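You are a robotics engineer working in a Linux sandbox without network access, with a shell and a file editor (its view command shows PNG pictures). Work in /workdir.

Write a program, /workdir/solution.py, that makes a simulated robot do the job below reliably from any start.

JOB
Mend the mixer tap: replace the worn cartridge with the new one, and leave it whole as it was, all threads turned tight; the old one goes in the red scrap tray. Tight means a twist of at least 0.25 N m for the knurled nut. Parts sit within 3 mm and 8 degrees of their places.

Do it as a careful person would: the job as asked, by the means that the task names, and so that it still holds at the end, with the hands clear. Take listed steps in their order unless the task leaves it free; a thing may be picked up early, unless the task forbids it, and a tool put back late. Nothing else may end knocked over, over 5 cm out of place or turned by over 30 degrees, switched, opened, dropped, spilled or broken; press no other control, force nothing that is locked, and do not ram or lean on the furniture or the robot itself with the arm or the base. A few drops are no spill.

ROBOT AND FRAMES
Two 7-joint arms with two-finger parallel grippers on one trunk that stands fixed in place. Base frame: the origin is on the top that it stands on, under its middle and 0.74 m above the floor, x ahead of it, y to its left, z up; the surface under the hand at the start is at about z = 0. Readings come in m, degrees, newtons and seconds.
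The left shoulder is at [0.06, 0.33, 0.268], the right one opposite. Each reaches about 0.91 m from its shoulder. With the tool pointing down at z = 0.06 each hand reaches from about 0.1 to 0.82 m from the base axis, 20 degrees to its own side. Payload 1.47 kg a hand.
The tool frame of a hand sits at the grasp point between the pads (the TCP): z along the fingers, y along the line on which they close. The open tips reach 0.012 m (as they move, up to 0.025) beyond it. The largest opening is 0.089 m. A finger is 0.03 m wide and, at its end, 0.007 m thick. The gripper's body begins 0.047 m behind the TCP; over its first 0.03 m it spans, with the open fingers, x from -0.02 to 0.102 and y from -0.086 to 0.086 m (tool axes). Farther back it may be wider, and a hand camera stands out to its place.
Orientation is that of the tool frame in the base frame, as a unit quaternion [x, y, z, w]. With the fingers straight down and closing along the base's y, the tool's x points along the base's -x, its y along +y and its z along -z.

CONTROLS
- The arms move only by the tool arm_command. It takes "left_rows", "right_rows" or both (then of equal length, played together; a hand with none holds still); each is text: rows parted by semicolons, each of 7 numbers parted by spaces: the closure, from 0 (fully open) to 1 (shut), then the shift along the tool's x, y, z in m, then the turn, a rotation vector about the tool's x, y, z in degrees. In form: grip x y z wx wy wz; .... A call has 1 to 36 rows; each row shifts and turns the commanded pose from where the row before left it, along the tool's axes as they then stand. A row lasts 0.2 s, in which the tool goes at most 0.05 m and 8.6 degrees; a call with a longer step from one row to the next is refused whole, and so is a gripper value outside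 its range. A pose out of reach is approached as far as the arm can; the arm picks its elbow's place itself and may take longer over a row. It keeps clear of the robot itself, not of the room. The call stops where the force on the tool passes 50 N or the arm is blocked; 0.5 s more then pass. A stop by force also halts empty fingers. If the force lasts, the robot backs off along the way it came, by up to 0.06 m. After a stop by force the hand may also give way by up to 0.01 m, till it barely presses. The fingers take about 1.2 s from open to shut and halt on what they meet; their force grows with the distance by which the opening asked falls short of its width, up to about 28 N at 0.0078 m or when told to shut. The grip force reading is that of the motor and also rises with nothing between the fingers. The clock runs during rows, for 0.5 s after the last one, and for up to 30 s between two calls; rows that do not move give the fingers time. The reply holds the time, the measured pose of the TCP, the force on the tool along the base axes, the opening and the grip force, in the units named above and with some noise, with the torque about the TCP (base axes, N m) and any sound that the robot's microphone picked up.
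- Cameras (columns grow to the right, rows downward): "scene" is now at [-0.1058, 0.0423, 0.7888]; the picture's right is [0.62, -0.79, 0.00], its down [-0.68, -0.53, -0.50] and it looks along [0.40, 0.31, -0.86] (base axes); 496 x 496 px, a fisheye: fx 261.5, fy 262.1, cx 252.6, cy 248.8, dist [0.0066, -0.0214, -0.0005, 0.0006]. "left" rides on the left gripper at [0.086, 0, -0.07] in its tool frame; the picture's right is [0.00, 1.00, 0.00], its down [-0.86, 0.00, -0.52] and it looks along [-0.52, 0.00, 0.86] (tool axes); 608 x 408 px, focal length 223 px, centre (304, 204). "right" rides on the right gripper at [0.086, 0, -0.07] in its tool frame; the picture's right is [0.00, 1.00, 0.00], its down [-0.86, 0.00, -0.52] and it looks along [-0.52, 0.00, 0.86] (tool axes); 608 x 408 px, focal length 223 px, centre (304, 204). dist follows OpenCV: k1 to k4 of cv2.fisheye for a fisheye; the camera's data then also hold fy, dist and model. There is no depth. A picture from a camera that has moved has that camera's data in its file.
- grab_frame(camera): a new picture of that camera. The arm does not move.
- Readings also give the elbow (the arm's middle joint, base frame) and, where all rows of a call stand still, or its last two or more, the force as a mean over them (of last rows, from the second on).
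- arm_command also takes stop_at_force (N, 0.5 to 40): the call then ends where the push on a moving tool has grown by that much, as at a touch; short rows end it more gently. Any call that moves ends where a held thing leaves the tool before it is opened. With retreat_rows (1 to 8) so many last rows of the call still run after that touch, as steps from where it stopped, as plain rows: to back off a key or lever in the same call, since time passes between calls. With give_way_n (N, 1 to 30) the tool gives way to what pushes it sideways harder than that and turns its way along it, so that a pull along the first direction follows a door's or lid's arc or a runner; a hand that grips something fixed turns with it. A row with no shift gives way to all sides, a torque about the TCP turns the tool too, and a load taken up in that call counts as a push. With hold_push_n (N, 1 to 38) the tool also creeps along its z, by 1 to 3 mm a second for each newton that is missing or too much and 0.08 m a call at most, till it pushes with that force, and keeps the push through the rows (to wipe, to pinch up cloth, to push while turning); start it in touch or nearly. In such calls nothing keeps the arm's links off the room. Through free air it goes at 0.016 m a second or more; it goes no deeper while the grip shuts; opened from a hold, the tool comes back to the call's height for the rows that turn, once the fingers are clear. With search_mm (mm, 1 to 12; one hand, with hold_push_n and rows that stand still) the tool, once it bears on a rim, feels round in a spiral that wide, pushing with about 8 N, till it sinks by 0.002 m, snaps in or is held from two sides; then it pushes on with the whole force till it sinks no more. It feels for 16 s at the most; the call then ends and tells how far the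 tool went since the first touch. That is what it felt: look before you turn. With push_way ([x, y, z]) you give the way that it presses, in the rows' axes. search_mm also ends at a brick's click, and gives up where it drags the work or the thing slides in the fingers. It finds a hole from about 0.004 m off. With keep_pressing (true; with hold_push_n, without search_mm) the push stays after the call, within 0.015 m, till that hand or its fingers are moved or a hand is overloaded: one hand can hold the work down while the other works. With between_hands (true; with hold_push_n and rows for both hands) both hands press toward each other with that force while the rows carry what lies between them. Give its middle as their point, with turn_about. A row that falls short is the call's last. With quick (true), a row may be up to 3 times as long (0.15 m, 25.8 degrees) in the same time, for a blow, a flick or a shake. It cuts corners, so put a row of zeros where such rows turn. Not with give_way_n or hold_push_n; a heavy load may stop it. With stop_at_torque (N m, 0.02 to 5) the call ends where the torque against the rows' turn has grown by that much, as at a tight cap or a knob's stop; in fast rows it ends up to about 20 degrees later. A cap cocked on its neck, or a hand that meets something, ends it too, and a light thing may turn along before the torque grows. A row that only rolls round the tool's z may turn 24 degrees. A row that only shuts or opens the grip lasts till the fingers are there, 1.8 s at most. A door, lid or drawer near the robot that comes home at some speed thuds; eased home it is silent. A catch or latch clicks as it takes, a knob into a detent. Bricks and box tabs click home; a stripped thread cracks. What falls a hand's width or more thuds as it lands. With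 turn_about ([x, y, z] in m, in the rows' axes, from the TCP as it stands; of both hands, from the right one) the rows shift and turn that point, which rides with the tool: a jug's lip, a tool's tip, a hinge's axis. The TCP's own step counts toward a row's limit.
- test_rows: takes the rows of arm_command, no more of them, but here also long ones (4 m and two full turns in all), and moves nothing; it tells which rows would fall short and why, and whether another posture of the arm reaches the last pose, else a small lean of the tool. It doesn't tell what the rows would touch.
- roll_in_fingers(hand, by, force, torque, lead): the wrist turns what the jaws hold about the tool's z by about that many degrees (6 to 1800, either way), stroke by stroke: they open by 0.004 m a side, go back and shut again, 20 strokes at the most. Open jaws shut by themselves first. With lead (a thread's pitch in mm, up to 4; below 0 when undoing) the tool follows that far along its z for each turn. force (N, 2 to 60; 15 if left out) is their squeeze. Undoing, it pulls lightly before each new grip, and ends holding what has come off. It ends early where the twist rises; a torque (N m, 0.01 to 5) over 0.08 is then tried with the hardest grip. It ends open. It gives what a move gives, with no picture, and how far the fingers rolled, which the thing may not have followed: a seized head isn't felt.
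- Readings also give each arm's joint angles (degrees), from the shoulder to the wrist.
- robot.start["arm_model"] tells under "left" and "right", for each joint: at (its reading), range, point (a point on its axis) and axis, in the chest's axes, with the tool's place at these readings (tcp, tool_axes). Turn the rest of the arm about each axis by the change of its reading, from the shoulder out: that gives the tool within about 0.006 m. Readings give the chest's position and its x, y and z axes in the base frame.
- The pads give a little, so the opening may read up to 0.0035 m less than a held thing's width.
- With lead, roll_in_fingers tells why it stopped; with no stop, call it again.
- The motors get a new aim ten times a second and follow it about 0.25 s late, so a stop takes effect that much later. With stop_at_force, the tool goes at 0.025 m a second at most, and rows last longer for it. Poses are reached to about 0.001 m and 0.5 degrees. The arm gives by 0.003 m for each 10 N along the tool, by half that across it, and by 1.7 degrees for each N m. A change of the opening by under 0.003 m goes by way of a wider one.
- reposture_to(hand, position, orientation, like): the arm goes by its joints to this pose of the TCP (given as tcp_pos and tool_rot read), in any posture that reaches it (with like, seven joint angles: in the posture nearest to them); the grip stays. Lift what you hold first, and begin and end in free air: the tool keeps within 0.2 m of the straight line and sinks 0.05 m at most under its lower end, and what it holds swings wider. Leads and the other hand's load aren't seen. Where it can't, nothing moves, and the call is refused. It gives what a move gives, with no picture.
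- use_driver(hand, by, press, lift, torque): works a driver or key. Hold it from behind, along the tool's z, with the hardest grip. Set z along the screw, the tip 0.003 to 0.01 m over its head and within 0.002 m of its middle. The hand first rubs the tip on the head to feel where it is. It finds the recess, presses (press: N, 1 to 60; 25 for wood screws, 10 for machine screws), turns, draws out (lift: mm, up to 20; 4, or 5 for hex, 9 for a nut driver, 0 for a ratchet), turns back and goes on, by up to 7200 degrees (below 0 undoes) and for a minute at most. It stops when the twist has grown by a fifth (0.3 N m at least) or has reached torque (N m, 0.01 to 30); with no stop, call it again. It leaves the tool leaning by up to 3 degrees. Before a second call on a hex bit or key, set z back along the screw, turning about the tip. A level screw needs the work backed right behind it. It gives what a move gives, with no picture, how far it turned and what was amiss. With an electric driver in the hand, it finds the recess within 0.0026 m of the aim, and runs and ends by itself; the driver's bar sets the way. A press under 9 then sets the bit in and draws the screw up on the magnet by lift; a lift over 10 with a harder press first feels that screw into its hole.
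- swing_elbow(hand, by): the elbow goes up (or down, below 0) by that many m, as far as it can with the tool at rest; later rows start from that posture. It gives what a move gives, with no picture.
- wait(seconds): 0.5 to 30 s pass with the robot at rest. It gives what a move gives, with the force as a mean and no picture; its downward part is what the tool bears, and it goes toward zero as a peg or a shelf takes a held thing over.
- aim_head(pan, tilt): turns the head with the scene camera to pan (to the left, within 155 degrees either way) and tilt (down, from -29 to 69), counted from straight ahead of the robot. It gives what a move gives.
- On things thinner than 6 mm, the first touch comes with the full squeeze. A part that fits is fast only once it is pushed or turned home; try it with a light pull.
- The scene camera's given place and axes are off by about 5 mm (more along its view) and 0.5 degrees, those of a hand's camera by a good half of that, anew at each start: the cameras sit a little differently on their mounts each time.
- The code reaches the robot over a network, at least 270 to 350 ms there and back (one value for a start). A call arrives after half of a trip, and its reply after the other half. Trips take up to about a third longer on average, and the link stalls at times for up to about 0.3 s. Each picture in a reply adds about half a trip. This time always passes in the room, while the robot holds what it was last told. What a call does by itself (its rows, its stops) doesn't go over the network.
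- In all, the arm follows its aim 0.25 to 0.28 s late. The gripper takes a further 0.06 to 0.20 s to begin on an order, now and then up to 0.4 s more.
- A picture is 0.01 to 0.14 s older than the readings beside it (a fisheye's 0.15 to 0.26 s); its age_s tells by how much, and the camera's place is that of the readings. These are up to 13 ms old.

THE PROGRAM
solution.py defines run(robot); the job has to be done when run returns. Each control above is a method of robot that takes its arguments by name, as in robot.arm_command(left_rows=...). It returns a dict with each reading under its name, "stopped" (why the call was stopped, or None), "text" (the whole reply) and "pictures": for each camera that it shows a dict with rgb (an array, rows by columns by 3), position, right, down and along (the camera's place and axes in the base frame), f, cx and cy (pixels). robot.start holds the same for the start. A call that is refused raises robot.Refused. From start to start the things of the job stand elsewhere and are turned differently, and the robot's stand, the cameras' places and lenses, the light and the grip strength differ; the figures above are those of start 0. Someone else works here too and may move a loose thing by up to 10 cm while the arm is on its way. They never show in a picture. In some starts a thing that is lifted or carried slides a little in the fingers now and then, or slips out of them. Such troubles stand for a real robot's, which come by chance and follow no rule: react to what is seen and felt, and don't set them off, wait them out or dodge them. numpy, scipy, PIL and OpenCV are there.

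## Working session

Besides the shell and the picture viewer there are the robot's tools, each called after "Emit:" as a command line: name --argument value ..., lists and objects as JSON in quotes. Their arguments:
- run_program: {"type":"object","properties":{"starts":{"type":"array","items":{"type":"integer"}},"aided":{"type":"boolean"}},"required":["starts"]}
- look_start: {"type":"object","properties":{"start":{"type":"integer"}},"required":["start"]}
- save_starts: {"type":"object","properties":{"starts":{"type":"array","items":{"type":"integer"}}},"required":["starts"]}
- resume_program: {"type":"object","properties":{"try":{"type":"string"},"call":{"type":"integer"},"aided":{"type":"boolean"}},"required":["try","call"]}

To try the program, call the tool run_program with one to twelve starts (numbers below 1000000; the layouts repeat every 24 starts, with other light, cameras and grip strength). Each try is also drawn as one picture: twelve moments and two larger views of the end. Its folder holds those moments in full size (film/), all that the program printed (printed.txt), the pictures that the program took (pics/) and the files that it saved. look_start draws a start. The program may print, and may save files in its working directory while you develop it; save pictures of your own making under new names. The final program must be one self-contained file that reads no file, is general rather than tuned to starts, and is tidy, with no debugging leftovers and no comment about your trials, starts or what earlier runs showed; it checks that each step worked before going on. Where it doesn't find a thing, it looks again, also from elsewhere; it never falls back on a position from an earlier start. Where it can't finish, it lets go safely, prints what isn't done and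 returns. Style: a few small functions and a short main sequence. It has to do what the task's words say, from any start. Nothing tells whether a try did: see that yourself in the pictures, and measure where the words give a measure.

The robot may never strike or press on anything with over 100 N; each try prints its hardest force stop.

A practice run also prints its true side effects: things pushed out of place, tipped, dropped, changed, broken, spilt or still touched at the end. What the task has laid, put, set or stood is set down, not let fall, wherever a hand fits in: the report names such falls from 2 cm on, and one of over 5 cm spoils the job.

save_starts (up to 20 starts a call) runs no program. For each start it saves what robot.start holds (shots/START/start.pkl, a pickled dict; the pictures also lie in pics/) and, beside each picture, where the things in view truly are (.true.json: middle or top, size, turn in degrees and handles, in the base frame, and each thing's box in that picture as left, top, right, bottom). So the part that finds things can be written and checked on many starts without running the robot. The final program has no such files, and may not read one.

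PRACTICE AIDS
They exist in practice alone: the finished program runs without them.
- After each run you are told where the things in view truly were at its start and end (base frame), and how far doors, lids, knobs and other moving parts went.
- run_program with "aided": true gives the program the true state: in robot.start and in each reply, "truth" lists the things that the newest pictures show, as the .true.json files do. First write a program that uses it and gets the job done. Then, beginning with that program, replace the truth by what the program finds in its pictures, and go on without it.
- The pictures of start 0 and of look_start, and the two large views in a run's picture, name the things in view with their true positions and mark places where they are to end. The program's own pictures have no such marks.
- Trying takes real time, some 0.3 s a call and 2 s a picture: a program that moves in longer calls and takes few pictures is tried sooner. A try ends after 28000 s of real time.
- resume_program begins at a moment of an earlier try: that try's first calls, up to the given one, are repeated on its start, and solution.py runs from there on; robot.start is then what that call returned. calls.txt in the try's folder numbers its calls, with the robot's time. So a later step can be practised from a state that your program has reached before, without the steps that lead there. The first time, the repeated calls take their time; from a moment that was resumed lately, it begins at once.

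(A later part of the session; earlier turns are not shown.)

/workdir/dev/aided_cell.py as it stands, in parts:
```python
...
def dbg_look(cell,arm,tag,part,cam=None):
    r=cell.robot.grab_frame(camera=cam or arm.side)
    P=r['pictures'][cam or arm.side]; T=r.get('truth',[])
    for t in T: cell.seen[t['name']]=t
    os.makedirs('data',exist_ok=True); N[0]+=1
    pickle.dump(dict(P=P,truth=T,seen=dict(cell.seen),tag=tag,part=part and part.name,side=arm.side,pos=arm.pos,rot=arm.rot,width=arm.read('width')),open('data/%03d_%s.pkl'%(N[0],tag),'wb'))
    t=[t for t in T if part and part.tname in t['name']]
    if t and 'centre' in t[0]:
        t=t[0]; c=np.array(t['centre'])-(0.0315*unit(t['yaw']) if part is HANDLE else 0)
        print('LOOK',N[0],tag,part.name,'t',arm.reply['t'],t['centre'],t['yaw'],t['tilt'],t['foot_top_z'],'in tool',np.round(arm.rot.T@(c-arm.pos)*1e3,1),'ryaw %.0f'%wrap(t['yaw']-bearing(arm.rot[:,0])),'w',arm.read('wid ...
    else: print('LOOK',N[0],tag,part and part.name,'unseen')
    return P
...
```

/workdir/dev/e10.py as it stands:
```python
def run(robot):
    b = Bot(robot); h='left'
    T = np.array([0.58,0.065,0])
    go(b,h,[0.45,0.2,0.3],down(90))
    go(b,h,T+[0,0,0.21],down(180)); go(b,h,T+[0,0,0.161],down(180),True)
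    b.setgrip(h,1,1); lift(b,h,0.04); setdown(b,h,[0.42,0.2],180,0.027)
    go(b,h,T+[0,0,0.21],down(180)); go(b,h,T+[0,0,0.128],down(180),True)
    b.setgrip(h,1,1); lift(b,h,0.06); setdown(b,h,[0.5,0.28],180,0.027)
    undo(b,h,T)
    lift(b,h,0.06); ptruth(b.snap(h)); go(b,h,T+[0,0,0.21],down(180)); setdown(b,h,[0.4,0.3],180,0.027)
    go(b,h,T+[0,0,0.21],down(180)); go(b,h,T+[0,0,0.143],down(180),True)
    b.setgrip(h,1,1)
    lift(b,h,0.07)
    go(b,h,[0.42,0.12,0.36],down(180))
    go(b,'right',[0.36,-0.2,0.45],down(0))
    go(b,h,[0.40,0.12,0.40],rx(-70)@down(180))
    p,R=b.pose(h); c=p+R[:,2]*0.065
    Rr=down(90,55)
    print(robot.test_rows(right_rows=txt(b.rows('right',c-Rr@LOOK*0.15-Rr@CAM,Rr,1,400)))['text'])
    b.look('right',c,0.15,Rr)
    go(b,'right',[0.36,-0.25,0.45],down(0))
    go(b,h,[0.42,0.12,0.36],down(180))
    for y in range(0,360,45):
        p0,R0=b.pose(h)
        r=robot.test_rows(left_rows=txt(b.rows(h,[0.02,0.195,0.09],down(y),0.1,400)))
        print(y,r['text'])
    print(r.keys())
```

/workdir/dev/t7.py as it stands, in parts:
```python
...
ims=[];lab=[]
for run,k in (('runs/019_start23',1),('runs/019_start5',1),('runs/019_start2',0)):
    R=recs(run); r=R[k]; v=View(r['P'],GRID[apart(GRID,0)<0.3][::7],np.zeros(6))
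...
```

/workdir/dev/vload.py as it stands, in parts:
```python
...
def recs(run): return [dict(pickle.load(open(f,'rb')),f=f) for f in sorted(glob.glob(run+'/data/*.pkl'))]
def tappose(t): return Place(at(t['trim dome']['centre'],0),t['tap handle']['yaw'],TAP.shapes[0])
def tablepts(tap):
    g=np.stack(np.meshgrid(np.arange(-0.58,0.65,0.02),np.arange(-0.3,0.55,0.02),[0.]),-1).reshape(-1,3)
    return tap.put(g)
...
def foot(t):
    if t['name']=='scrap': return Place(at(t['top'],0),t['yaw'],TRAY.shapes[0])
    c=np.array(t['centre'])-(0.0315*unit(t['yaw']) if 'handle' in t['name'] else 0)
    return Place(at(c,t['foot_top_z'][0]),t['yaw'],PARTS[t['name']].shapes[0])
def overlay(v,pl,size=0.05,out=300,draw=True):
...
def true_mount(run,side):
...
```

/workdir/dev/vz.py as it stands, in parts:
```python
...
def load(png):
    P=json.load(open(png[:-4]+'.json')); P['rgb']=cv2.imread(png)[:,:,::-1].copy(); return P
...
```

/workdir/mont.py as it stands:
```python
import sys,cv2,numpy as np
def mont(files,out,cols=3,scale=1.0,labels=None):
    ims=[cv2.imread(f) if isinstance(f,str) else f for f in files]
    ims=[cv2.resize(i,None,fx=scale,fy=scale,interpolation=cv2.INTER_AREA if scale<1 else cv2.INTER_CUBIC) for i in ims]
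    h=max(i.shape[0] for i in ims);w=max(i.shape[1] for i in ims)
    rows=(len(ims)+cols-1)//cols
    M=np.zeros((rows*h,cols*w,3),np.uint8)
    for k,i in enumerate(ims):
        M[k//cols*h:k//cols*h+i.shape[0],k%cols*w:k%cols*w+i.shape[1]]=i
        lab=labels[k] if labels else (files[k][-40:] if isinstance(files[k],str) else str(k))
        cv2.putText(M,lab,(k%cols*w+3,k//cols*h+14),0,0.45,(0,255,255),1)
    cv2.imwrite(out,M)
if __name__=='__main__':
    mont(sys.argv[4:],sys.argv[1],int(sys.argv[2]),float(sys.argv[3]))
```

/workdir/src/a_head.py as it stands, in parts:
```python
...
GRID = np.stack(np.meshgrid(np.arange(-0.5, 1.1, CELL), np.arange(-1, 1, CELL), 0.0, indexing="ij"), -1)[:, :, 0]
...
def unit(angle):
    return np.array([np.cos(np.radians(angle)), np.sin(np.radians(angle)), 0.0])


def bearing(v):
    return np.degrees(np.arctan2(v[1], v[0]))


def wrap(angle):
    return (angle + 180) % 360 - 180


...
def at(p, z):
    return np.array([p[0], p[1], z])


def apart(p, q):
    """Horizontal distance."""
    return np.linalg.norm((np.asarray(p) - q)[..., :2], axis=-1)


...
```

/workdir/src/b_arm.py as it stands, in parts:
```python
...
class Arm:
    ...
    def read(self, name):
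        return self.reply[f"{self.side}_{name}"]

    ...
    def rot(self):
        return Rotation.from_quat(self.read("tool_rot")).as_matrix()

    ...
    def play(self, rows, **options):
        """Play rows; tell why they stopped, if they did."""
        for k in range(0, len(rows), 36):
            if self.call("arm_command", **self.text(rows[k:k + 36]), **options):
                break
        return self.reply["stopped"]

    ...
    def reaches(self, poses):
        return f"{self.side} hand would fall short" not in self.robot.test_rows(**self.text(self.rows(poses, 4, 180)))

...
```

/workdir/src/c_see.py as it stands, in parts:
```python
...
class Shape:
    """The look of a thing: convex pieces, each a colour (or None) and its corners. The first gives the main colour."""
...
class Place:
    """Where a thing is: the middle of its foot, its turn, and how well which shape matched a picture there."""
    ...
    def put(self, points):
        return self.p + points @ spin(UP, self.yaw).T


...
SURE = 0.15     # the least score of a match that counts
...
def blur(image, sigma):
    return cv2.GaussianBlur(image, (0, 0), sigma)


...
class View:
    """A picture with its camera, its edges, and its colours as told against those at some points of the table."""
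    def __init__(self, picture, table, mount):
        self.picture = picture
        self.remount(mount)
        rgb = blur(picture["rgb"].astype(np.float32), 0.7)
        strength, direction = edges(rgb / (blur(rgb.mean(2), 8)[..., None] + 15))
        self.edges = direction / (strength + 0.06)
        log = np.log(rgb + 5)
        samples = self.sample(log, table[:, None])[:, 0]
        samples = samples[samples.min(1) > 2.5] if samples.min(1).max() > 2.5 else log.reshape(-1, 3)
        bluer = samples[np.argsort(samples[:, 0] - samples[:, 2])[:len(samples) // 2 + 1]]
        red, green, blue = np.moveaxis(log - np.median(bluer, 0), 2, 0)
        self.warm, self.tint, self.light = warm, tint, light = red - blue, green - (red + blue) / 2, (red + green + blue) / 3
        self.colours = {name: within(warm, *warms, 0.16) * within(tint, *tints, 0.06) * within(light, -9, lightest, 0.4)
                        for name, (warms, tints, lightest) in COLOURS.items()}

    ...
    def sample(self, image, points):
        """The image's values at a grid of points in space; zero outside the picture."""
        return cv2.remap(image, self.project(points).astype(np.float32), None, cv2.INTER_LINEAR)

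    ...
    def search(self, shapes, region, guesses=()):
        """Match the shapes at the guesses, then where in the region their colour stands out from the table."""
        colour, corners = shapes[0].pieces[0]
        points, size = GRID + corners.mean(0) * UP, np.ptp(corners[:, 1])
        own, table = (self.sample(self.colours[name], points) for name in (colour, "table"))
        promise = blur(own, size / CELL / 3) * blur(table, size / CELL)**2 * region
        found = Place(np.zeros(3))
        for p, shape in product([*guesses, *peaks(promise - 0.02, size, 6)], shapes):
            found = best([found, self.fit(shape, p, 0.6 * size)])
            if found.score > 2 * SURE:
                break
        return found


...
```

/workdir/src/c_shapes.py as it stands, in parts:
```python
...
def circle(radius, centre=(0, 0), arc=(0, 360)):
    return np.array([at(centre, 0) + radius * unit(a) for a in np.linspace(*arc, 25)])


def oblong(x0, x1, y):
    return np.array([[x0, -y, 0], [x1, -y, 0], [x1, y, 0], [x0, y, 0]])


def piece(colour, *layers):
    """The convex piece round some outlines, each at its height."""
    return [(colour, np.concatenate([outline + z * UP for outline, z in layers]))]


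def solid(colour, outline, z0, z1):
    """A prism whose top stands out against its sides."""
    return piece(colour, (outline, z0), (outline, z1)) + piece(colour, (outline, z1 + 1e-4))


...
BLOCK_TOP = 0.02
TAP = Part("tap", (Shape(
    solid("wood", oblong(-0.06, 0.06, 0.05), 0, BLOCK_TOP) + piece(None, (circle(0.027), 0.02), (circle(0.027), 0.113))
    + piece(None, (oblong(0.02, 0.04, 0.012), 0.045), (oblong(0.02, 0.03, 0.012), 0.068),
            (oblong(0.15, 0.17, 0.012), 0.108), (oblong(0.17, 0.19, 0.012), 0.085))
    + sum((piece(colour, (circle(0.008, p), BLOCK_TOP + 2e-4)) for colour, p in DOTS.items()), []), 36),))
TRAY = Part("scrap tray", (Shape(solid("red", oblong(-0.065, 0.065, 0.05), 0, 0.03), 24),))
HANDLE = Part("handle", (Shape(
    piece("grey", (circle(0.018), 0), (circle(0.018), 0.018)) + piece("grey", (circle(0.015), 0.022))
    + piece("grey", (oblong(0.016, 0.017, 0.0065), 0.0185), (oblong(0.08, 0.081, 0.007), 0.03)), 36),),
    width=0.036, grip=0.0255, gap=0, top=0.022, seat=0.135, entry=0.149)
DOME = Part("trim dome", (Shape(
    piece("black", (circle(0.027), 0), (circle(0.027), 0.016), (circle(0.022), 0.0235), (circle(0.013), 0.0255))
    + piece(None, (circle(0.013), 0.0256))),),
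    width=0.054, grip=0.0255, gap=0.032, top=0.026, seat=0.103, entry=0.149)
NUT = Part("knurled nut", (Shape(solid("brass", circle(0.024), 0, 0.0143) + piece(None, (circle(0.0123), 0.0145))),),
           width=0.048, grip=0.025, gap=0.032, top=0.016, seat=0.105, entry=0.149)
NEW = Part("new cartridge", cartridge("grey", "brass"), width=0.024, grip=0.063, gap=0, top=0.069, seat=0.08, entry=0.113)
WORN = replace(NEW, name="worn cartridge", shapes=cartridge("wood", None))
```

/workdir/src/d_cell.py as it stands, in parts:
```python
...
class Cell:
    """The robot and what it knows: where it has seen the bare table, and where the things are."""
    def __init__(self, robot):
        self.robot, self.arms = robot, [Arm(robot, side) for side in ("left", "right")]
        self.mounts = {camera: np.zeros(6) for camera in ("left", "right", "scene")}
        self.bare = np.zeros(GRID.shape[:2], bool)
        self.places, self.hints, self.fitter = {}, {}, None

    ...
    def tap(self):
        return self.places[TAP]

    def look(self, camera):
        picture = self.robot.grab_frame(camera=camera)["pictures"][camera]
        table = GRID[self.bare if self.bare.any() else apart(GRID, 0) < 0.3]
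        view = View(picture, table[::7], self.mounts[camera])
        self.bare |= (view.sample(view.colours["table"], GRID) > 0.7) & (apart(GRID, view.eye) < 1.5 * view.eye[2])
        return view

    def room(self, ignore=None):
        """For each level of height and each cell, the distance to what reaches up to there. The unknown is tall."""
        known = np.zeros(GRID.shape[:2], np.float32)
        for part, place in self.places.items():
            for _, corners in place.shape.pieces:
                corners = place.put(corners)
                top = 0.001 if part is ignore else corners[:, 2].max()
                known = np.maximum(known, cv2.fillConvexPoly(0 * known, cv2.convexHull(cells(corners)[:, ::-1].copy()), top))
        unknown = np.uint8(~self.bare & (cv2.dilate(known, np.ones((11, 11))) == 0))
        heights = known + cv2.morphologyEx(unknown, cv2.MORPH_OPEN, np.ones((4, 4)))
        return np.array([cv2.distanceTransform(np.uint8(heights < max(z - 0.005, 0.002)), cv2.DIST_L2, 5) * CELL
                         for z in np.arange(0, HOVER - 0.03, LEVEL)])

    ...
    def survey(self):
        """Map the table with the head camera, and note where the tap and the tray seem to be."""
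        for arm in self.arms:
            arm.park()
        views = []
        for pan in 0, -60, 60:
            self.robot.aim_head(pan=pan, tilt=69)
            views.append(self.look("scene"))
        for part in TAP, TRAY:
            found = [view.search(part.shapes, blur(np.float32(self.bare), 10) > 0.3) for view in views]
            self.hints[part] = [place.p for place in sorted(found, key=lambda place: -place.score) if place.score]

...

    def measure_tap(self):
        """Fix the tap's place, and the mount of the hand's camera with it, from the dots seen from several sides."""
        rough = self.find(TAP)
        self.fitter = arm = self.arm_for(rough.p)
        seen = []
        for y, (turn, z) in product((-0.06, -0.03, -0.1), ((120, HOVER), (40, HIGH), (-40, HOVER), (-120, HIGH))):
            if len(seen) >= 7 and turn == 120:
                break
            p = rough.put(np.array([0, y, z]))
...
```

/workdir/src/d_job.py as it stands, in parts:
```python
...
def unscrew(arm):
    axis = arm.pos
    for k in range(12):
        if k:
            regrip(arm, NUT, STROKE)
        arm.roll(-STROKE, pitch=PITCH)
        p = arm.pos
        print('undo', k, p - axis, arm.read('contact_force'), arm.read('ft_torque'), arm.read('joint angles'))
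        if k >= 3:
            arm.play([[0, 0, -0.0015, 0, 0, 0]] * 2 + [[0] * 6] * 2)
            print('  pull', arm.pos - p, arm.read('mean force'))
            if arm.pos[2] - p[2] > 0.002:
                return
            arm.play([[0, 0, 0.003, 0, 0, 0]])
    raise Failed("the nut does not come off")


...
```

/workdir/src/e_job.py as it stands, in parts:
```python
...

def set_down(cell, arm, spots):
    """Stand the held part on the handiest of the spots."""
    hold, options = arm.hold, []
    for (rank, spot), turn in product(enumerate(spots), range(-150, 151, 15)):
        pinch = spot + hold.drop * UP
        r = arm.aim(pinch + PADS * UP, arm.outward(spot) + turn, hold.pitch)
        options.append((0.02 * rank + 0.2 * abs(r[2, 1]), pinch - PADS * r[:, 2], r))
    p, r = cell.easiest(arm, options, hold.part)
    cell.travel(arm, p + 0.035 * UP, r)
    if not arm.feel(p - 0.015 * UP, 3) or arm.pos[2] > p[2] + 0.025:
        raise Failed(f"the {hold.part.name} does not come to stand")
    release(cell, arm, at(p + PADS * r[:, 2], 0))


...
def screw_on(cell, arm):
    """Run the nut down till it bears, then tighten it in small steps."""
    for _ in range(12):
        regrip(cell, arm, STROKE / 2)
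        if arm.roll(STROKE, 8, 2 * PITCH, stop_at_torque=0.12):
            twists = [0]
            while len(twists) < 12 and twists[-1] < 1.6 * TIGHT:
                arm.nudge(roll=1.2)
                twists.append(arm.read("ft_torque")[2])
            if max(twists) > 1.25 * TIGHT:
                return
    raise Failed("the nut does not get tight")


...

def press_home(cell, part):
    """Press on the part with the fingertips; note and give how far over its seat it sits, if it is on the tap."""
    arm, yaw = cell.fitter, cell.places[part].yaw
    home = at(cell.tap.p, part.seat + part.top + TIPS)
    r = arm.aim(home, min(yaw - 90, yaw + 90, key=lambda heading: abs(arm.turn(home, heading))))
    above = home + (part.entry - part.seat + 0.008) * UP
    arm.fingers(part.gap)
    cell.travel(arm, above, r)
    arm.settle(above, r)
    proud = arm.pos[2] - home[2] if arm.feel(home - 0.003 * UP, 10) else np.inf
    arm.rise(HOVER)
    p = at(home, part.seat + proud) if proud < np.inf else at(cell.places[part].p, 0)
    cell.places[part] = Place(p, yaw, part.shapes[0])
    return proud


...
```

View /workdir/v/m.png

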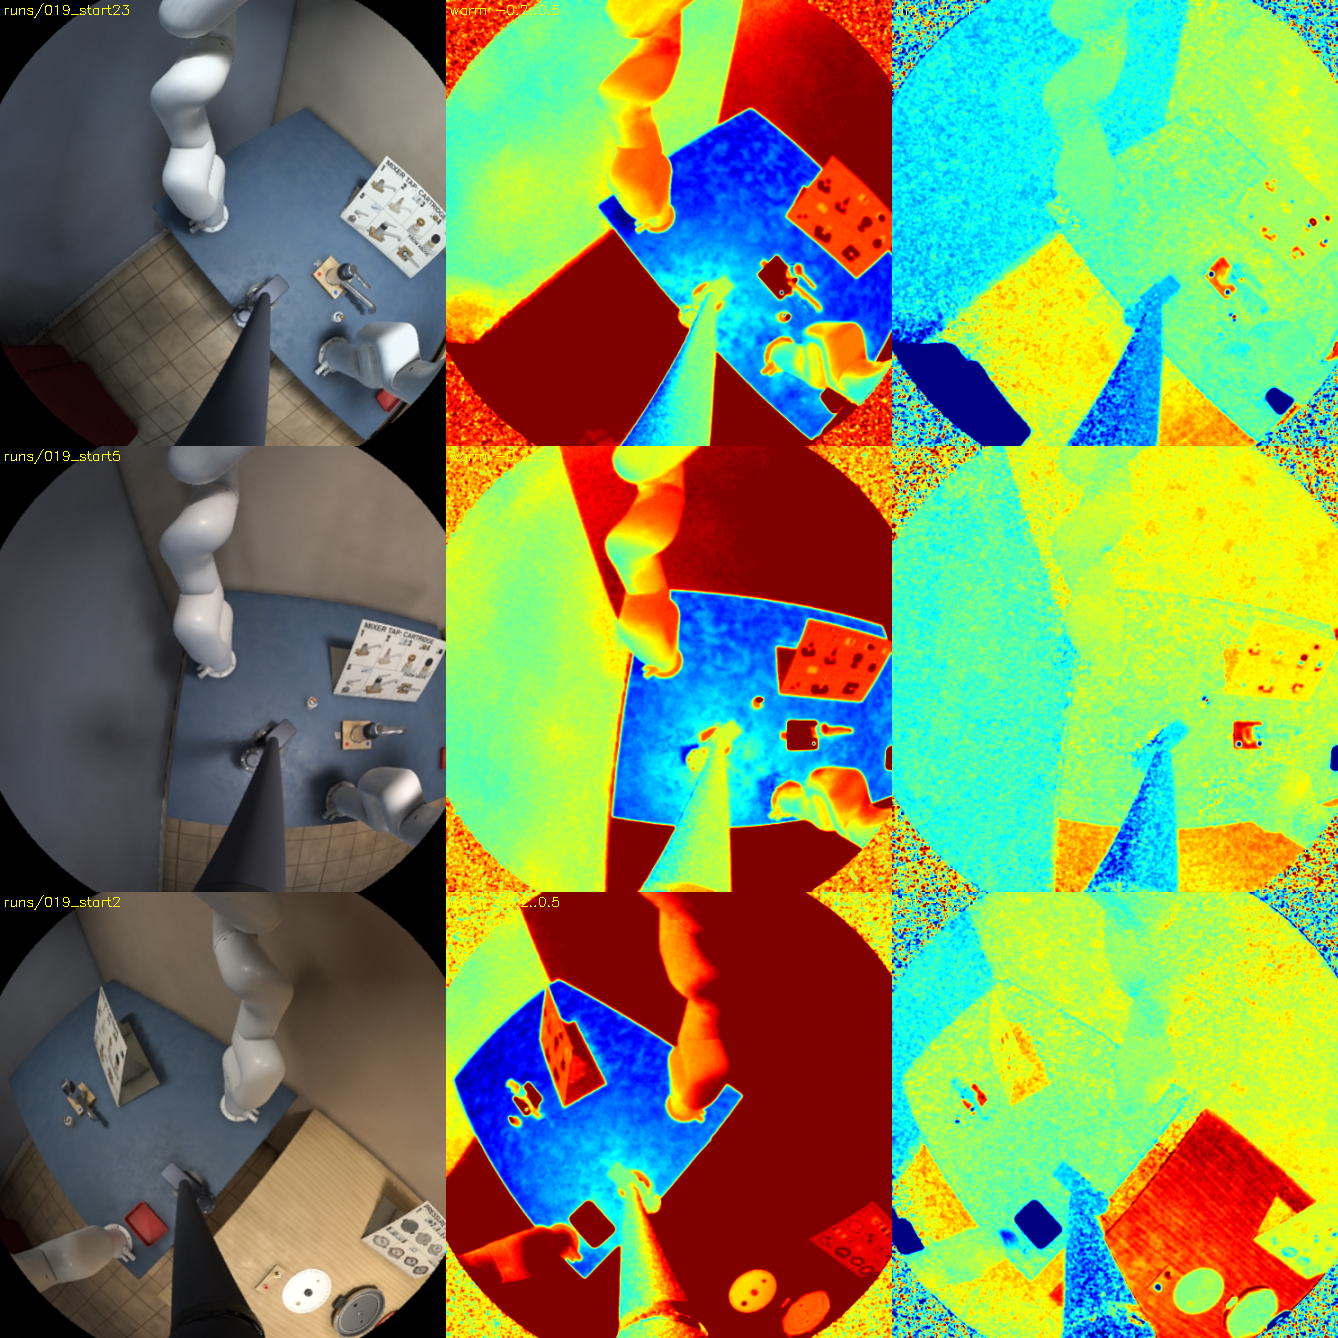

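```bash
cd /workdir && cat > dev/t8.py <<'E'
from vload import *
ims=[];lab=[]
for run,ks in (('runs/019_start5',(9,10,24,29,31)),('runs/019_start2',(10,14,18,23)),('runs/019_start14',(10,14,18))):
    R=recs(run); tap=tappose(R[0]['seen'])
    for k in ks:
        r=R[k-1]; v=View(r['P'],tablepts(tap),true_mount(run,r['side']))
        sh=Shape([(c,p-[0.06,0,0.04]) for c,p in tap.shape.pieces]); pl=Place(tap.put(np.array([.06,0,.04])),tap.yaw,sh)
        ims.append(overlay(v,pl,0.2,450)); lab.append(run[5:]+' %d'%k)
mont(ims,'v/m.png',4,1,lab)
E
python3 dev/t8.py
```

```text
(no output)
```

View /workdir/v/m.png

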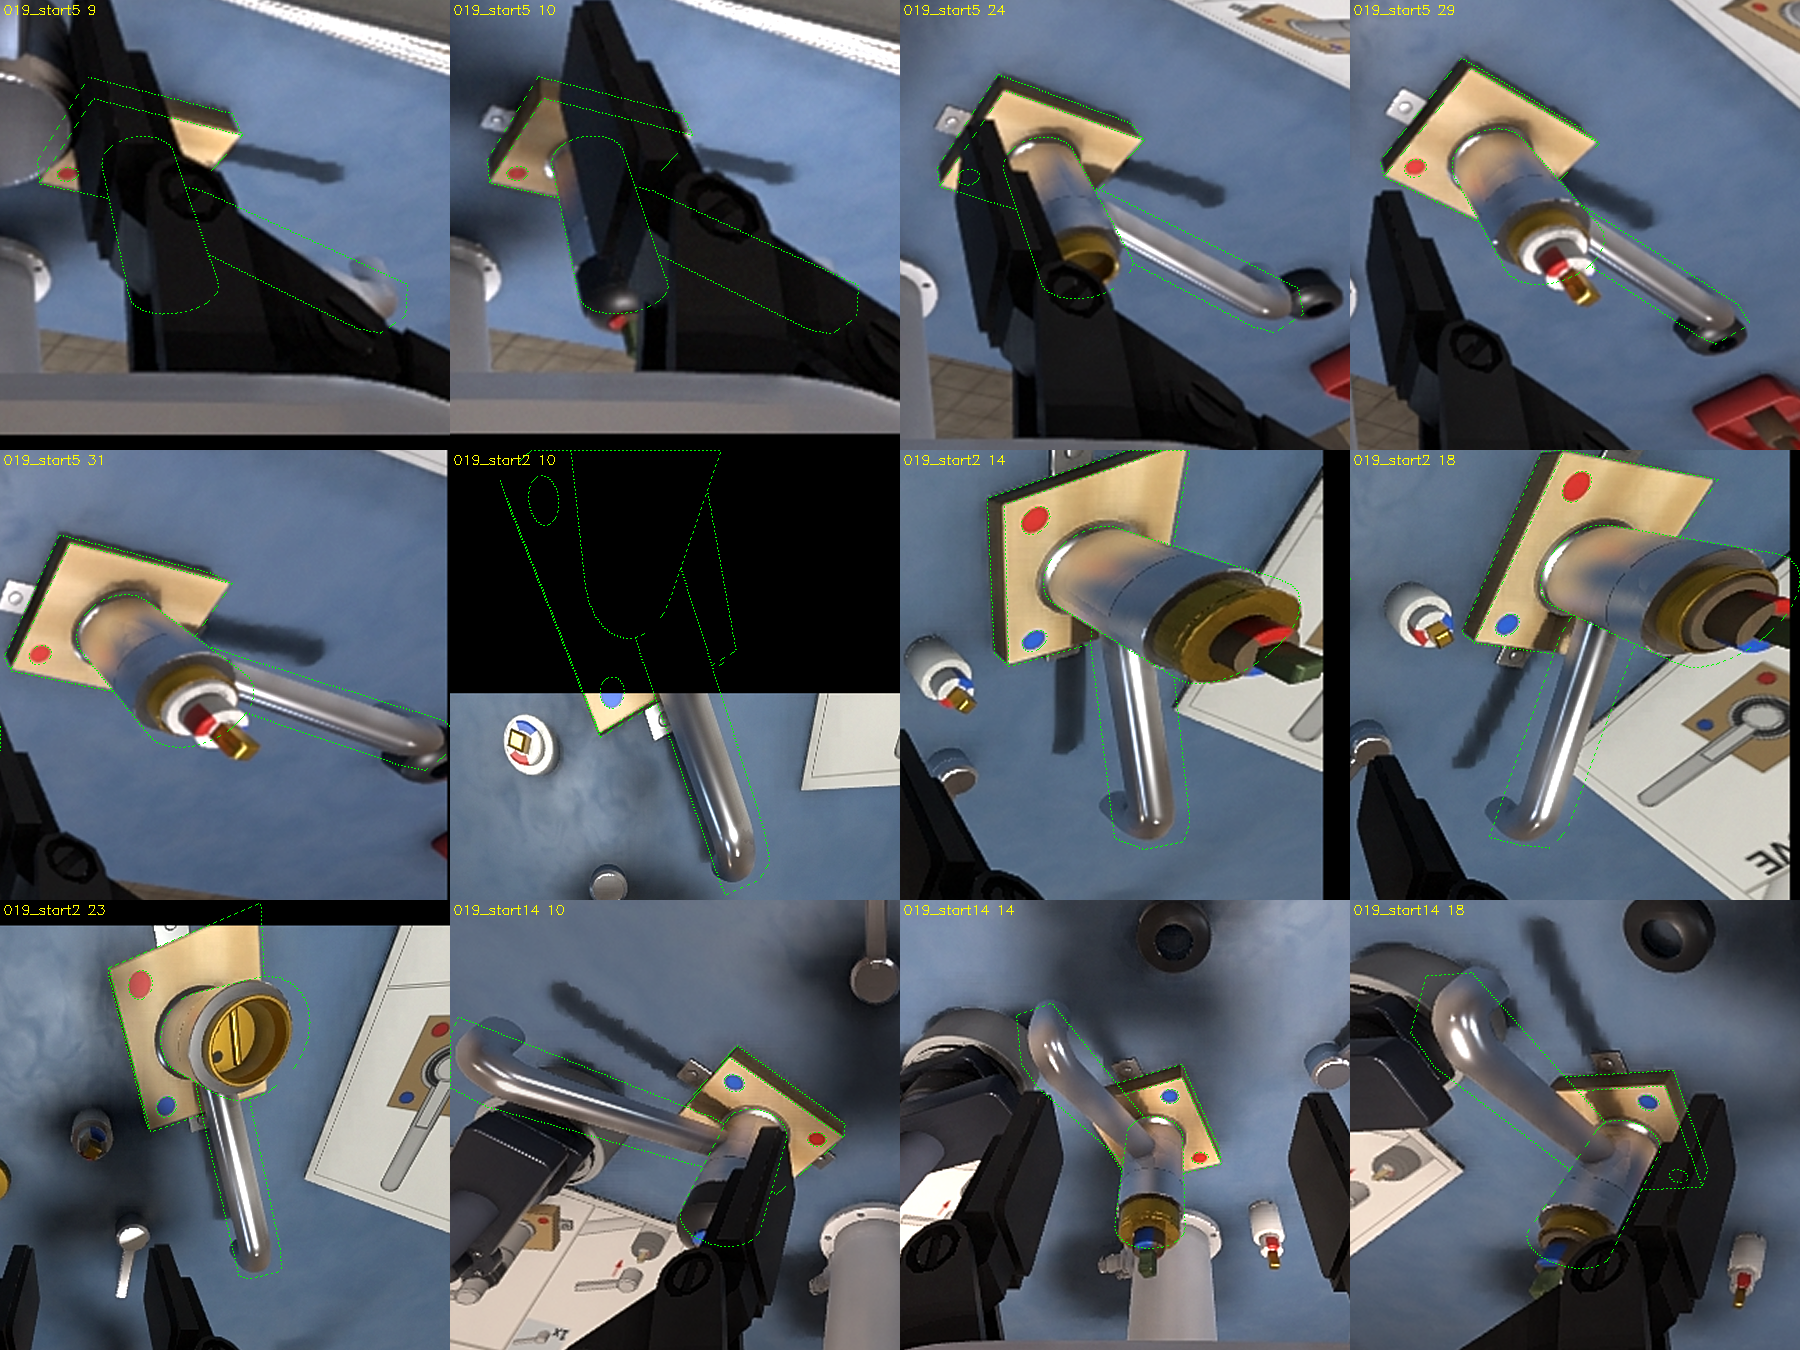

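```bash
cd /workdir && df -h /workdir | tail -1 && python3 - <<'E'
s=open('src/c_shapes.py').read()
a=s.index('    solid("wood"'); b=s.index('    + sum((piece(colour')
s=s[:a]+'''    solid("wood", oblong(-0.06, 0.06, 0.05), 0, BLOCK_TOP) + piece(None, (circle(0.026), 0.02), (circle(0.026), 0.106))
    + piece(None, *((circle(0.011)[:, ::-1] + (x, 0, 0), z) for x, z in ((0.025, 0.057), (0.16, 0.094), (0.185, 0.088))))
'''+s[b:]
s=s.replace("DOTS.items()), []), 36),))","DOTS.items()), []), 24),))")
open('src/c_shapes.py','w').write(s)
s=open('src/c_see.py').read()
s=s.replace("if found.score > 2 * SURE:","if found.score > 1.5 * SURE:")
s=s.replace('''        self.warm, self.tint, self.light = warm, tint, light = red - blue, green - (red + blue) / 2, (red + green + blue) / 3
''','''        warm, tint, light = red - blue, green - (red + blue) / 2, (red + green + blue) / 3
        self.off_hue = blur(warm - 3 * tint, 2)
''')
open('src/c_see.py','w').write(s)
s=open('src/d_cell.py').read()
s=s.replace('''        self.bare = np.zeros(GRID.shape[:2], bool)
''','''        self.table, self.bare = apart(GRID, 0) < 0.3, np.zeros(GRID.shape[:2], bool)
''')
s=s.replace('''        table = GRID[self.bare if self.bare.any() else apart(GRID, 0) < 0.3]
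        view = View(picture, table[::7], self.mounts[camera])
        self.bare |= (view.sample(view.colours["table"], GRID) > 0.7) & (apart(GRID, view.eye) < 1.5 * view.eye[2])
        return view
''','''        view = View(picture, GRID[self.table][::7], self.mounts[camera])
        self.bare |= (view.sample(view.colours["table"], GRID) > 0.7) & (apart(GRID, view.eye) < 1.5 * view.eye[2])
        return view
''')
s=s.replace('''        unknown = np.uint8(~self.bare & (cv2.dilate''','''        unknown = np.uint8(~(self.bare & self.table) & (cv2.dilate''')
s=s.replace('''        for part in TAP, TRAY:
            found = [view.search(part.shapes, blur(np.float32(self.bare), 10) > 0.3) for view in views]
''','''        sure = np.uint8(self.bare & np.any([view.sample(view.off_hue - 0.1, GRID) < 0 for view in views], 0))
        outlines, _ = cv2.findContours(cv2.morphologyEx(sure, cv2.MORPH_OPEN, np.ones((9, 9))), cv2.RETR_EXTERNAL, 1)
        corners = cv2.boxPoints(cv2.minAreaRect(max(outlines, key=cv2.contourArea)))
        self.table = cv2.fillConvexPoly(0 * sure, np.int32(corners), 1) > 0
        for foot, radius in [(np.zeros(3), 0.08)] + [(arm.shoulder, 0.06) for arm in self.arms]:
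            self.table &= apart(GRID, foot) > radius
        for part in TAP, TRAY:
            found = [view.search(part.shapes, self.table) for view in views]
''')
open('src/d_cell.py','w').write(s)
E
cat > dev/hook.py <<'E'


# ======== development logging only
import builtins, os, pickle, sys, time, traceback
np.set_printoptions(suppress=True, linewidth=220, precision=4)
SUMMARY, SEEN, LAST, NLOOK, CLOCK = [], {}, {}, [0], [0]
TNAME = {'handle': 'tap handle', 'scrap tray': 'scrap'}
def log(*a):
    with open('log.txt', 'a') as f: builtins.print('%6.1f' % CLOCK[0], *a, file=f)
def print(*a):
    log('PRINT', *a); SUMMARY.append('%d:' % CLOCK[0] + ' '.join(map(str, a))[:150])
def true_place(part):
    t = SEEN.get(TNAME.get(part.name, part.name))
    if part is TAP: return TRUE_TAP[0], None
    if not t: return None, None
    if part is TRAY: return Place(at(t['top'], 0), t['yaw']), t
    return Place(at(np.array(t['centre']) - (0.0315 * unit(t['yaw']) if part is HANDLE else 0), t['foot_top_z'][0]), t['yaw']), t
TRUE_TAP = [None]
def versus(part, place):
    q, t = true_place(part)
    if q is None: return 'score %.2f at %s (no truth)' % (place.score, place.p)
    fresh = t is None or t in LAST.get('truth', [])
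    return 'score %.2f shape %s at %s err %s yaw %.1f%s%s' % (place.score, part.shapes.index(place.shape) if place.shape in part.shapes else None, place.p,
        np.round((place.p - q.p)[:2] * 1e3, 1), wrap(place.yaw - q.yaw), ' tilt %s' % t['tilt'] if t and t.get('tilt') else '', '' if fresh else ' STALE')
class Proxy:
    def __init__(s, robot): s.robot = robot; s.start = robot.start; s.Refused = robot.Refused
    def __getattr__(s, name):
        def f(**k):
            r = getattr(s.robot, name)(**k)
            CLOCK[0] = r.get('t', CLOCK[0])
            if name == 'grab_frame':
                LAST.clear(); LAST.update(r)
                for t in r.get('truth', []): SEEN[t['name']] = t
            elif name == 'test_rows':
                if any('fall short' in x for x in r): log('  test_rows short', [str(v)[:150] for x, v in r.items() if 'fall short' in x])
            elif name != 'aim_head':
                side = k.get('hand') or ('left' if 'left_rows' in k else 'right'); g = lambda n: r.get(side + '_' + n)
                heard = [l for l in r['text'].split('\n') if l.startswith(('heard', 'the ' + side))]
                R = Rotation.from_quat(g('tool_rot')).as_matrix()
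                log('  ', sys._getframe(2).f_back.f_code.co_name if name == 'arm_command' else name, side[0], g('tcp_pos'), 'h %.1f lean %.1f' % (bearing(R[:, 1]) + 90, np.degrees(np.arccos(-R[2, 2]))),
                    'F', g('mean force') or g('contact_force'), 'T', g('ft_torque'), 'w', g('width'), 'J', np.int32(g('joint angles')), *heard, (r['stopped'] or '')[:75])
                if 'crack' in r['text']: SUMMARY.append('CRACK')
            return r
        return f
_look = Cell.look
def look(self, camera, tag=None):
    view = _look(self, camera); NLOOK[0] += 1; tag = tag or sys._getframe(1).f_code.co_name
    arm = [a for a in self.arms if a.side == camera] or self.arms
    os.makedirs('data', exist_ok=True)
    pickle.dump(dict(P=view.picture, truth=LAST.get('truth', []), seen=dict(SEEN), tag=tag, side=arm[0].side, pos=arm[0].pos, rot=arm[0].rot, width=arm[0].read('width'),
                     mount=self.mounts[camera], part=CURRENT[0] and CURRENT[0].name), open('data/%03d_%s.pkl' % (NLOOK[0], tag), 'wb'))
    log('LOOK', NLOOK[0], tag)
    return view
Cell.look = look
CURRENT = [None]
def traced(owner, name, after=None, before=None):
    f = getattr(owner, name) if owner else globals()[name]
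    def g(*a, **k):
        if before: before(*a, **k)
        r = f(*a, **k)
        if after: after(r, *a, **k)
        return r
    g.__name__ = name
    setattr(owner, name, g) if owner else globals().__setitem__(name, g)
def setcur(c, part, *a): CURRENT[0] = part
DEPTH = [0]
def b_search(*a): DEPTH[0] = 1
def a_search(r, v, shapes, *a):
    DEPTH[0] = 0; part = [p for p in (TAP, TRAY, HANDLE, DOME, NUT, NEW, WORN) if p.shapes is shapes][0]; log('SEARCH', part.name, versus(part, r))
def a_fit(r, v, shape, *a):
    if not DEPTH[0]: log('FIT', versus(CURRENT[0], r) if shape in CURRENT[0].shapes and shape.ground != 'wood' else 'dot %.2f' % r.score)
traced(View, 'search', a_search, b_search); traced(View, 'fit', a_fit)
traced(Cell, 'find', None, setcur)
def a_tap(r, c):
    log('TAP', versus(TAP, c.tap), 'fitter', c.fitter.side, 'mount', np.round(c.mounts[c.fitter.side] * 1e3, 1))
    if TRUE_TAP[0]: SUMMARY.append('tap err %s %.1f' % (np.round((c.tap.p - TRUE_TAP[0].p)[:2] * 1e3, 1), wrap(c.tap.yaw - TRUE_TAP[0].yaw)))
traced(Cell, 'measure_tap', a_tap)
def b_survey_search(c):
    pass
def in_hand(c, arm, *a):
    if 'truth' not in c.robot.start: return
    CURRENT[0] = arm.hold.part; bare = c.bare.copy(); look(c, arm.side, 'held'); c.bare = bare
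    q, t = true_place(arm.hold.part)
    if t: log('HELD', arm.hold.part.name, 'in tool', np.round(arm.rot.T @ (q.p - arm.pos) * 1e3, 1), 'centre', np.round(arm.rot.T @ (t['centre'] - arm.pos) * 1e3, 1), 'yaw err %.1f' % wrap(arm.heading + arm.hold.yaw - q.yaw), 'tilt', t['tilt'], 'pitch %.1f' % arm.hold.pitch)
traced(None, 'set_down', None, in_hand); traced(None, 'insert', None, in_hand)
traced(None, 'pick', None, lambda c, arm, part: (setcur(c, part), log('PICK', part.name, arm.side)))
def a_press(r, c, part):
    log('PRESS', part.name, 'proud %.1f' % (r * 1e3))
    if 'truth' in c.robot.start: look(c, c.fitter.side, 'pressed'); log('TRUE', true_place(part)[1])
traced(None, 'press_home', a_press)
def a_step(r, c, step, part):
    log('STEP', step.__name__, part.name, r)
    room = c.room(); cv2.imwrite('room.png', np.uint8(np.clip(np.dstack([room[0], room[5], room[-1]]) * 2500 + 40 * c.table[..., None], 0, 255)))
traced(None, 'attempt', a_step)
_run = run
def run(robot):
    for t in robot.start.get('truth', []): SEEN[t['name']] = t
    class Lazy:
        def __getitem__(s, k): return Place(at(SEEN['trim dome']['centre'], 0), SEEN['tap handle']['yaw']) if s.v is None and 'trim dome' in SEEN and 'tap handle' in SEEN else s.v
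        v = None
    global TRUE_TAP
    TRUE_TAP = Lazy()
    traced(Cell, 'measure_tap', lambda r, c: setattr(TRUE_TAP, 'v', TRUE_TAP[0]))
    t0 = time.process_time()
    try: _run(Proxy(robot))
    except Exception: log(traceback.format_exc()); SUMMARY.append(traceback.format_exc()[-400:])
    builtins.print(SUMMARY, 'cpu %d' % (time.process_time() - t0))
E
cat > mk.sh <<'E'
#!/bin/bash
# usage: mk.sh [dev]
cd /workdir; cat src/a_head.py src/c_see.py src/c_shapes.py src/b_arm.py src/d_cell.py src/e_job.py > solution.py
for f in "$@"; do cat dev/$f.py >> solution.py; done; python3 -m py_compile solution.py; wc -l solution.py
E
mv src/d_job.py dev/old/d_job0.py; ./mk.sh hook
cat > dev/t6.py <<'E'
from vload import *
ims=[];lab=[]
class Fake:
    def __init__(s,R): s.R=R; s.start=pickle.load(open('shots/0/start.pkl','rb'))
    def aim_head(s,pan,tilt): s.k=[k for k in range(3) if abs(wrap(bearing(s.R[k]['P']['along'])-pan))<20][0]
    def grab_frame(s,camera): return {'pictures':{'scene':s.R[s.k]['P']}}
for run in sorted(sum([glob.glob(a) for a in sys.argv[1:]],[])):
    R=recs(run); tap=tappose(R[2]['seen']); tray=Place(tap.put(np.array([0.56,-0.13,0])),tap.yaw-4)
    c=Cell(Fake(R))
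    for a in c.arms: a.parked=True
    t0=time.time(); c.survey(); print(run,[[round(apart(p,t.p)*1e3) for p in c.hints[k]] for k,t in ((TAP,tap),(TRAY,tray))],time.time()-t0)
    t0=time.time(); room=c.room(); print(time.time()-t0)
    ims.append(np.uint8(np.clip(np.dstack([room[0], room[5], room[-1]]) * 2500 + 40 * c.table[..., None], 0, 255))); lab.append(run[5:])
mont(ims,'v/m.png',4,1,lab)
E
python3 dev/t6.py 'runs/019_*'
```

```text
/dev/vda        252G  1.8G   80G   3% /
998 solution.py
runs/019_start14 [[10, 11, 9], [18, 16, 6]] 6.338359117507935
0.014045000076293945
runs/019_start2 [[10, 11, 10], [10, 10, 11]] 13.169668197631836
0.008668661117553711
runs/019_start23 [[21, 15, 16], [18, 19, 19]] 4.813783884048462
0.008160114288330078
runs/019_start5 [[10, 16, 8], [10, 20, 20]] 3.5883238315582275
0.00739741325378418
```

View /workdir/v/m.png

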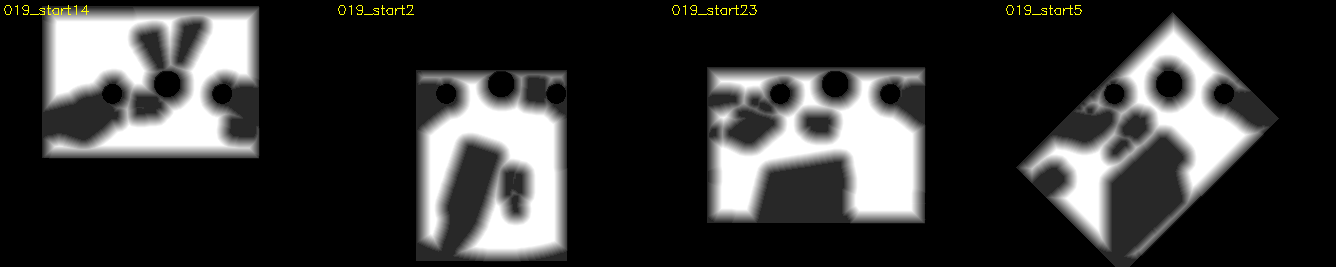

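```bash
cd /workdir && python3 - <<'E'
s=open('src/d_cell.py').read()
s=s.replace('''        sure = np.uint8(self.bare & np.any([view.sample(view.off_hue - 0.1, GRID) < 0 for view in views], 0))
        outlines, _ = cv2.findContours(cv2.morphologyEx(sure, cv2.MORPH_OPEN, np.ones((9, 9))), cv2.RETR_EXTERNAL, 1)
''','''        self.bare &= np.any([view.sample(view.off_hue - 0.12, GRID) < 0 for view in views], 0)
        sure = cv2.morphologyEx(np.uint8(self.bare), cv2.MORPH_OPEN, np.ones((9, 9)))
        outlines, _ = cv2.findContours(sure, cv2.RETR_EXTERNAL, cv2.CHAIN_APPROX_NONE)
''')
open('src/d_cell.py','w').write(s)
E
./mk.sh hook; python3 dev/t6.py 'runs/019_start14'
```

```text
999 solution.py
runs/019_start14 [[10, 11, 9], [18, 16, 6]] 6.988709211349487
0.009519338607788086
```

Emit:
run_program --starts '[26,29,38,47]' --aided true

```text
start 26: the program ran to its end; ended at 989 s after 527 calls; force stops 0; side effects: none; picture: runs/021_start26/film.png
truly, at the start (base frame, m): new cartridge middle [0.534, 0.164, 0.035], turned -47.0 degrees; tap handle middle [0.548, 0.065, 0.15], turned 180.0 degrees; trim dome middle [0.58, 0.065, 0.117], turned 180.0 degrees; scrap top [0.02, 0.195, 0.004], turned 176.0 degrees; leaflet middle [0.581, -0.182, 0.133], turned 162.0 degrees
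truly, at the end (base frame, m): new cartridge middle [0.534, 0.164, 0.035], turned -47.0 degrees; tap handle middle [0.64, 0.32, 0.014], turned -180.0 degrees; trim dome middle [0.58, 0.065, 0.117], turned 179.0 degrees; worn cartridge middle [0.58, 0.065, 0.115], turned 180.0 degrees; scrap top [0.02, 0.195, 0.004], turned 176.0 degrees
solution.py:932: RuntimeWarning: invalid value encountered in arccos
  log('  ', sys._getframe(2).f_back.f_code.co_name if name == 'arm_command' else name, side[0], g('tcp_pos'), 'h %.1f lean %.1f' % (bearing(R[:, 1]) + 90, np.degrees(np.arccos(-R[2, 2]))),
['tap err [ 0.3 -1.3] 0.0', '115:remove handle: the handle slipped from the fingers', '146:remove trim dome: the trim dome slipped from the fingers', '280:remove trim dome: the trim dome is nowhere to be seen', '384:remove trim dome: the trim dome is nowhere to be seen', '501:remove trim dome: the trim dome is nowhere to be seen', '619:remove trim dome: the trim dome is nowhere to be seen', '738:remove trim dome: the trim dome is nowhere to be seen', '860:remove trim dome: the trim dome is nowhere to be seen', '985:remove trim dome: the trim dome is nowhere to be seen', '988:Not done: remove trim dome, remove knurled nut, scrap worn cartridge, fit new cartridge, fit knurled nut, fit trim dome, fit handle'] cpu 63

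start 29: the program ran to its end; ended at 2091 s after 822 calls; force stops 1, the hardest at 50 N; side effects: none; picture: runs/021_start29/film.png
truly, at the start (base frame, m): new cartridge middle [0.199, 0.001, 0.035], turned -94.0 degrees; tap handle middle [0.274, -0.224, 0.15], turned -45.0 degrees; trim dome middle [0.251, -0.202, 0.117], turned -45.0 degrees; scrap top [0.555, -0.69, 0.004], turned -49.0 degrees; leaflet middle [0.508, -0.122, 0.133], turned -47.0 degrees; red scrap tray middle [0.555, -0.69, 0.015], turned -49.0 degrees
truly, at the end (base frame, m): new cartridge middle [0.251, -0.201, 0.115], turned -43.0 degrees; tap handle middle [0.338, -0.468, 0.017], turned -26.0 degrees; knurled nut middle [0.273, 0.135, 0.008], turned -13.0 degrees; trim dome middle [0.49, -0.412, 0.014], turned -45.0 degrees; worn cartridge middle [0.555, -0.691, 0.039], turned 65.0 degrees; scrap top [0.555, -0.69, 0.004], turned -49.0 degrees
solution.py:932: RuntimeWarning: invalid value encountered in arccos
  log('  ', sys._getframe(2).f_back.f_code.co_name if name == 'arm_command' else name, side[0], g('tcp_pos'), 'h %.1f lean %.1f' % (bearing(R[:, 1]) + 90, np.degrees(np.arccos(-R[2, 2]))),
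['tap err [0.8 0.7] -0.1', '448:fit new cartridge: the new cartridge does not sit on its seat', '669:fit new cartridge: the new cartridge is nowhere to be seen', '909:fit new cartridge: the new cartridge is nowhere to be seen', '1137:fit new cartridge: the new cartridge is nowhere to be seen', '1355:fit new cartridge: the new cartridge is nowhere to be seen', '1614:fit new cartridge: the new cartridge is nowhere to be seen', '1852:fit new cartridge: the new cartridge is nowhere to be seen', '2081:fit new cartridge: the new cartridge is nowhere to be seen', '2091:Not done: fit new cartridge, fit knurled nut, fit trim dome, fit handle'] cpu 483

start 38: the program ran to its end; ended at 1646 s after 840 calls; force stops 0; side effects: none; picture: runs/021_start38/film.png
truly, at the start (base frame, m): new cartridge middle [0.184, -0.313, 0.035], turned -112.0 degrees; tap handle middle [0.115, -0.098, 0.15], turned 90.0 degrees; trim dome middle [0.115, -0.13, 0.117], turned 90.0 degrees
truly, at the end (base frame, m): new cartridge middle [0.115, -0.13, 0.114], turned 91.0 degrees; tap handle middle [0.116, -0.098, 0.151], turned 89.0 degrees; knurled nut middle [0.115, -0.13, 0.113], turned 71.0 degrees; trim dome middle [0.115, -0.13, 0.117], turned -164.0 degrees; worn cartridge middle [0.243, 0.432, 0.039], turned 54.0 degrees; scrap top [0.245, 0.43, 0.004], turned 86.0 degrees
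solution.py:932: RuntimeWarning: invalid value encountered in arccos
  log('  ', sys._getframe(2).f_back.f_code.co_name if name == 'arm_command' else name, side[0], g('tcp_pos'), 'h %.1f lean %.1f' % (bearing(R[:, 1]) + 90, np.degrees(np.arccos(-R[2, 2]))),
['tap err [-0.4  0.9] -0.1', '481:fit new cartridge: the right hand did not get through: stopped in row 14 (right hand): the arm was blocked (upper arm on something outside); the comma', '598:fit knurled nut: the knurled nut slipped from the fingers', '886:fit handle: the handle does not sit on its seat', '988:fit handle: the handle does not sit on its seat', '1093:fit handle: the handle does not sit on its seat', '1200:fit handle: the handle does not sit on its seat', '1314:fit handle: the handle does not sit on its seat', '1423:fit handle: the handle does not sit on its seat', '1533:fit handle: the handle does not sit on its seat', '1639:fit handle: the handle does not sit on its seat', '1645:Not done: fit handle'] cpu 48

start 47: the program ran to its end; ended at 2217 s after 868 calls; force stops 0; side effects: none; picture: runs/021_start47/film.png
truly, at the start (base frame, m): new cartridge middle [0.148, -0.227, 0.035], turned 86.0 degrees; tap handle middle [0.235, -0.152, 0.15], turned -90.0 degrees; trim dome middle [0.235, -0.12, 0.117], turned -90.0 degrees; scrap top [0.105, -0.68, 0.004], turned -94.0 degrees; leaflet middle [0.57, -0.179, 0.133], turned -80.0 degrees
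truly, at the end (base frame, m): new cartridge middle [0.235, -0.12, 0.115], turned -90.0 degrees; tap handle middle [0.219, 0.045, 0.017], turned -113.0 degrees; knurled nut middle [0.377, 0.116, 0.008], turned -84.0 degrees; trim dome middle [0.377, -0.28, 0.014], turned 111.0 degrees; worn cartridge middle [0.104, -0.679, 0.039], turned -33.0 degrees; scrap top [0.105, -0.68, 0.004], turned -94.0 degrees
solution.py:932: RuntimeWarning: invalid value encountered in arccos
  log('  ', sys._getframe(2).f_back.f_code.co_name if name == 'arm_command' else name, side[0], g('tcp_pos'), 'h %.1f lean %.1f' % (bearing(R[:, 1]) + 90, np.degrees(np.arccos(-R[2, 2]))),
['tap err [-0.3  0.1] 0.2', '326:scrap worn cartridge: the worn cartridge slipped from the fingers', '506:fit new cartridge: the new cartridge does not sit on its seat', '734:fit new cartridge: the new cartridge is nowhere to be seen', '992:fit new cartridge: the new cartridge is nowhere to be seen', '1234:fit new cartridge: the new cartridge is nowhere to be seen', '1473:fit new cartridge: the new cartridge is nowhere to be seen', '1726:fit new cartridge: the new cartridge is nowhere to be seen', '1963:fit new cartridge: the new cartridge is nowhere to be seen', '2206:fit new cartridge: the new cartridge is nowhere to be seen', '2217:Not done: fit new cartridge, fit knurled nut, fit trim dome, fit handle'] cpu 528
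```

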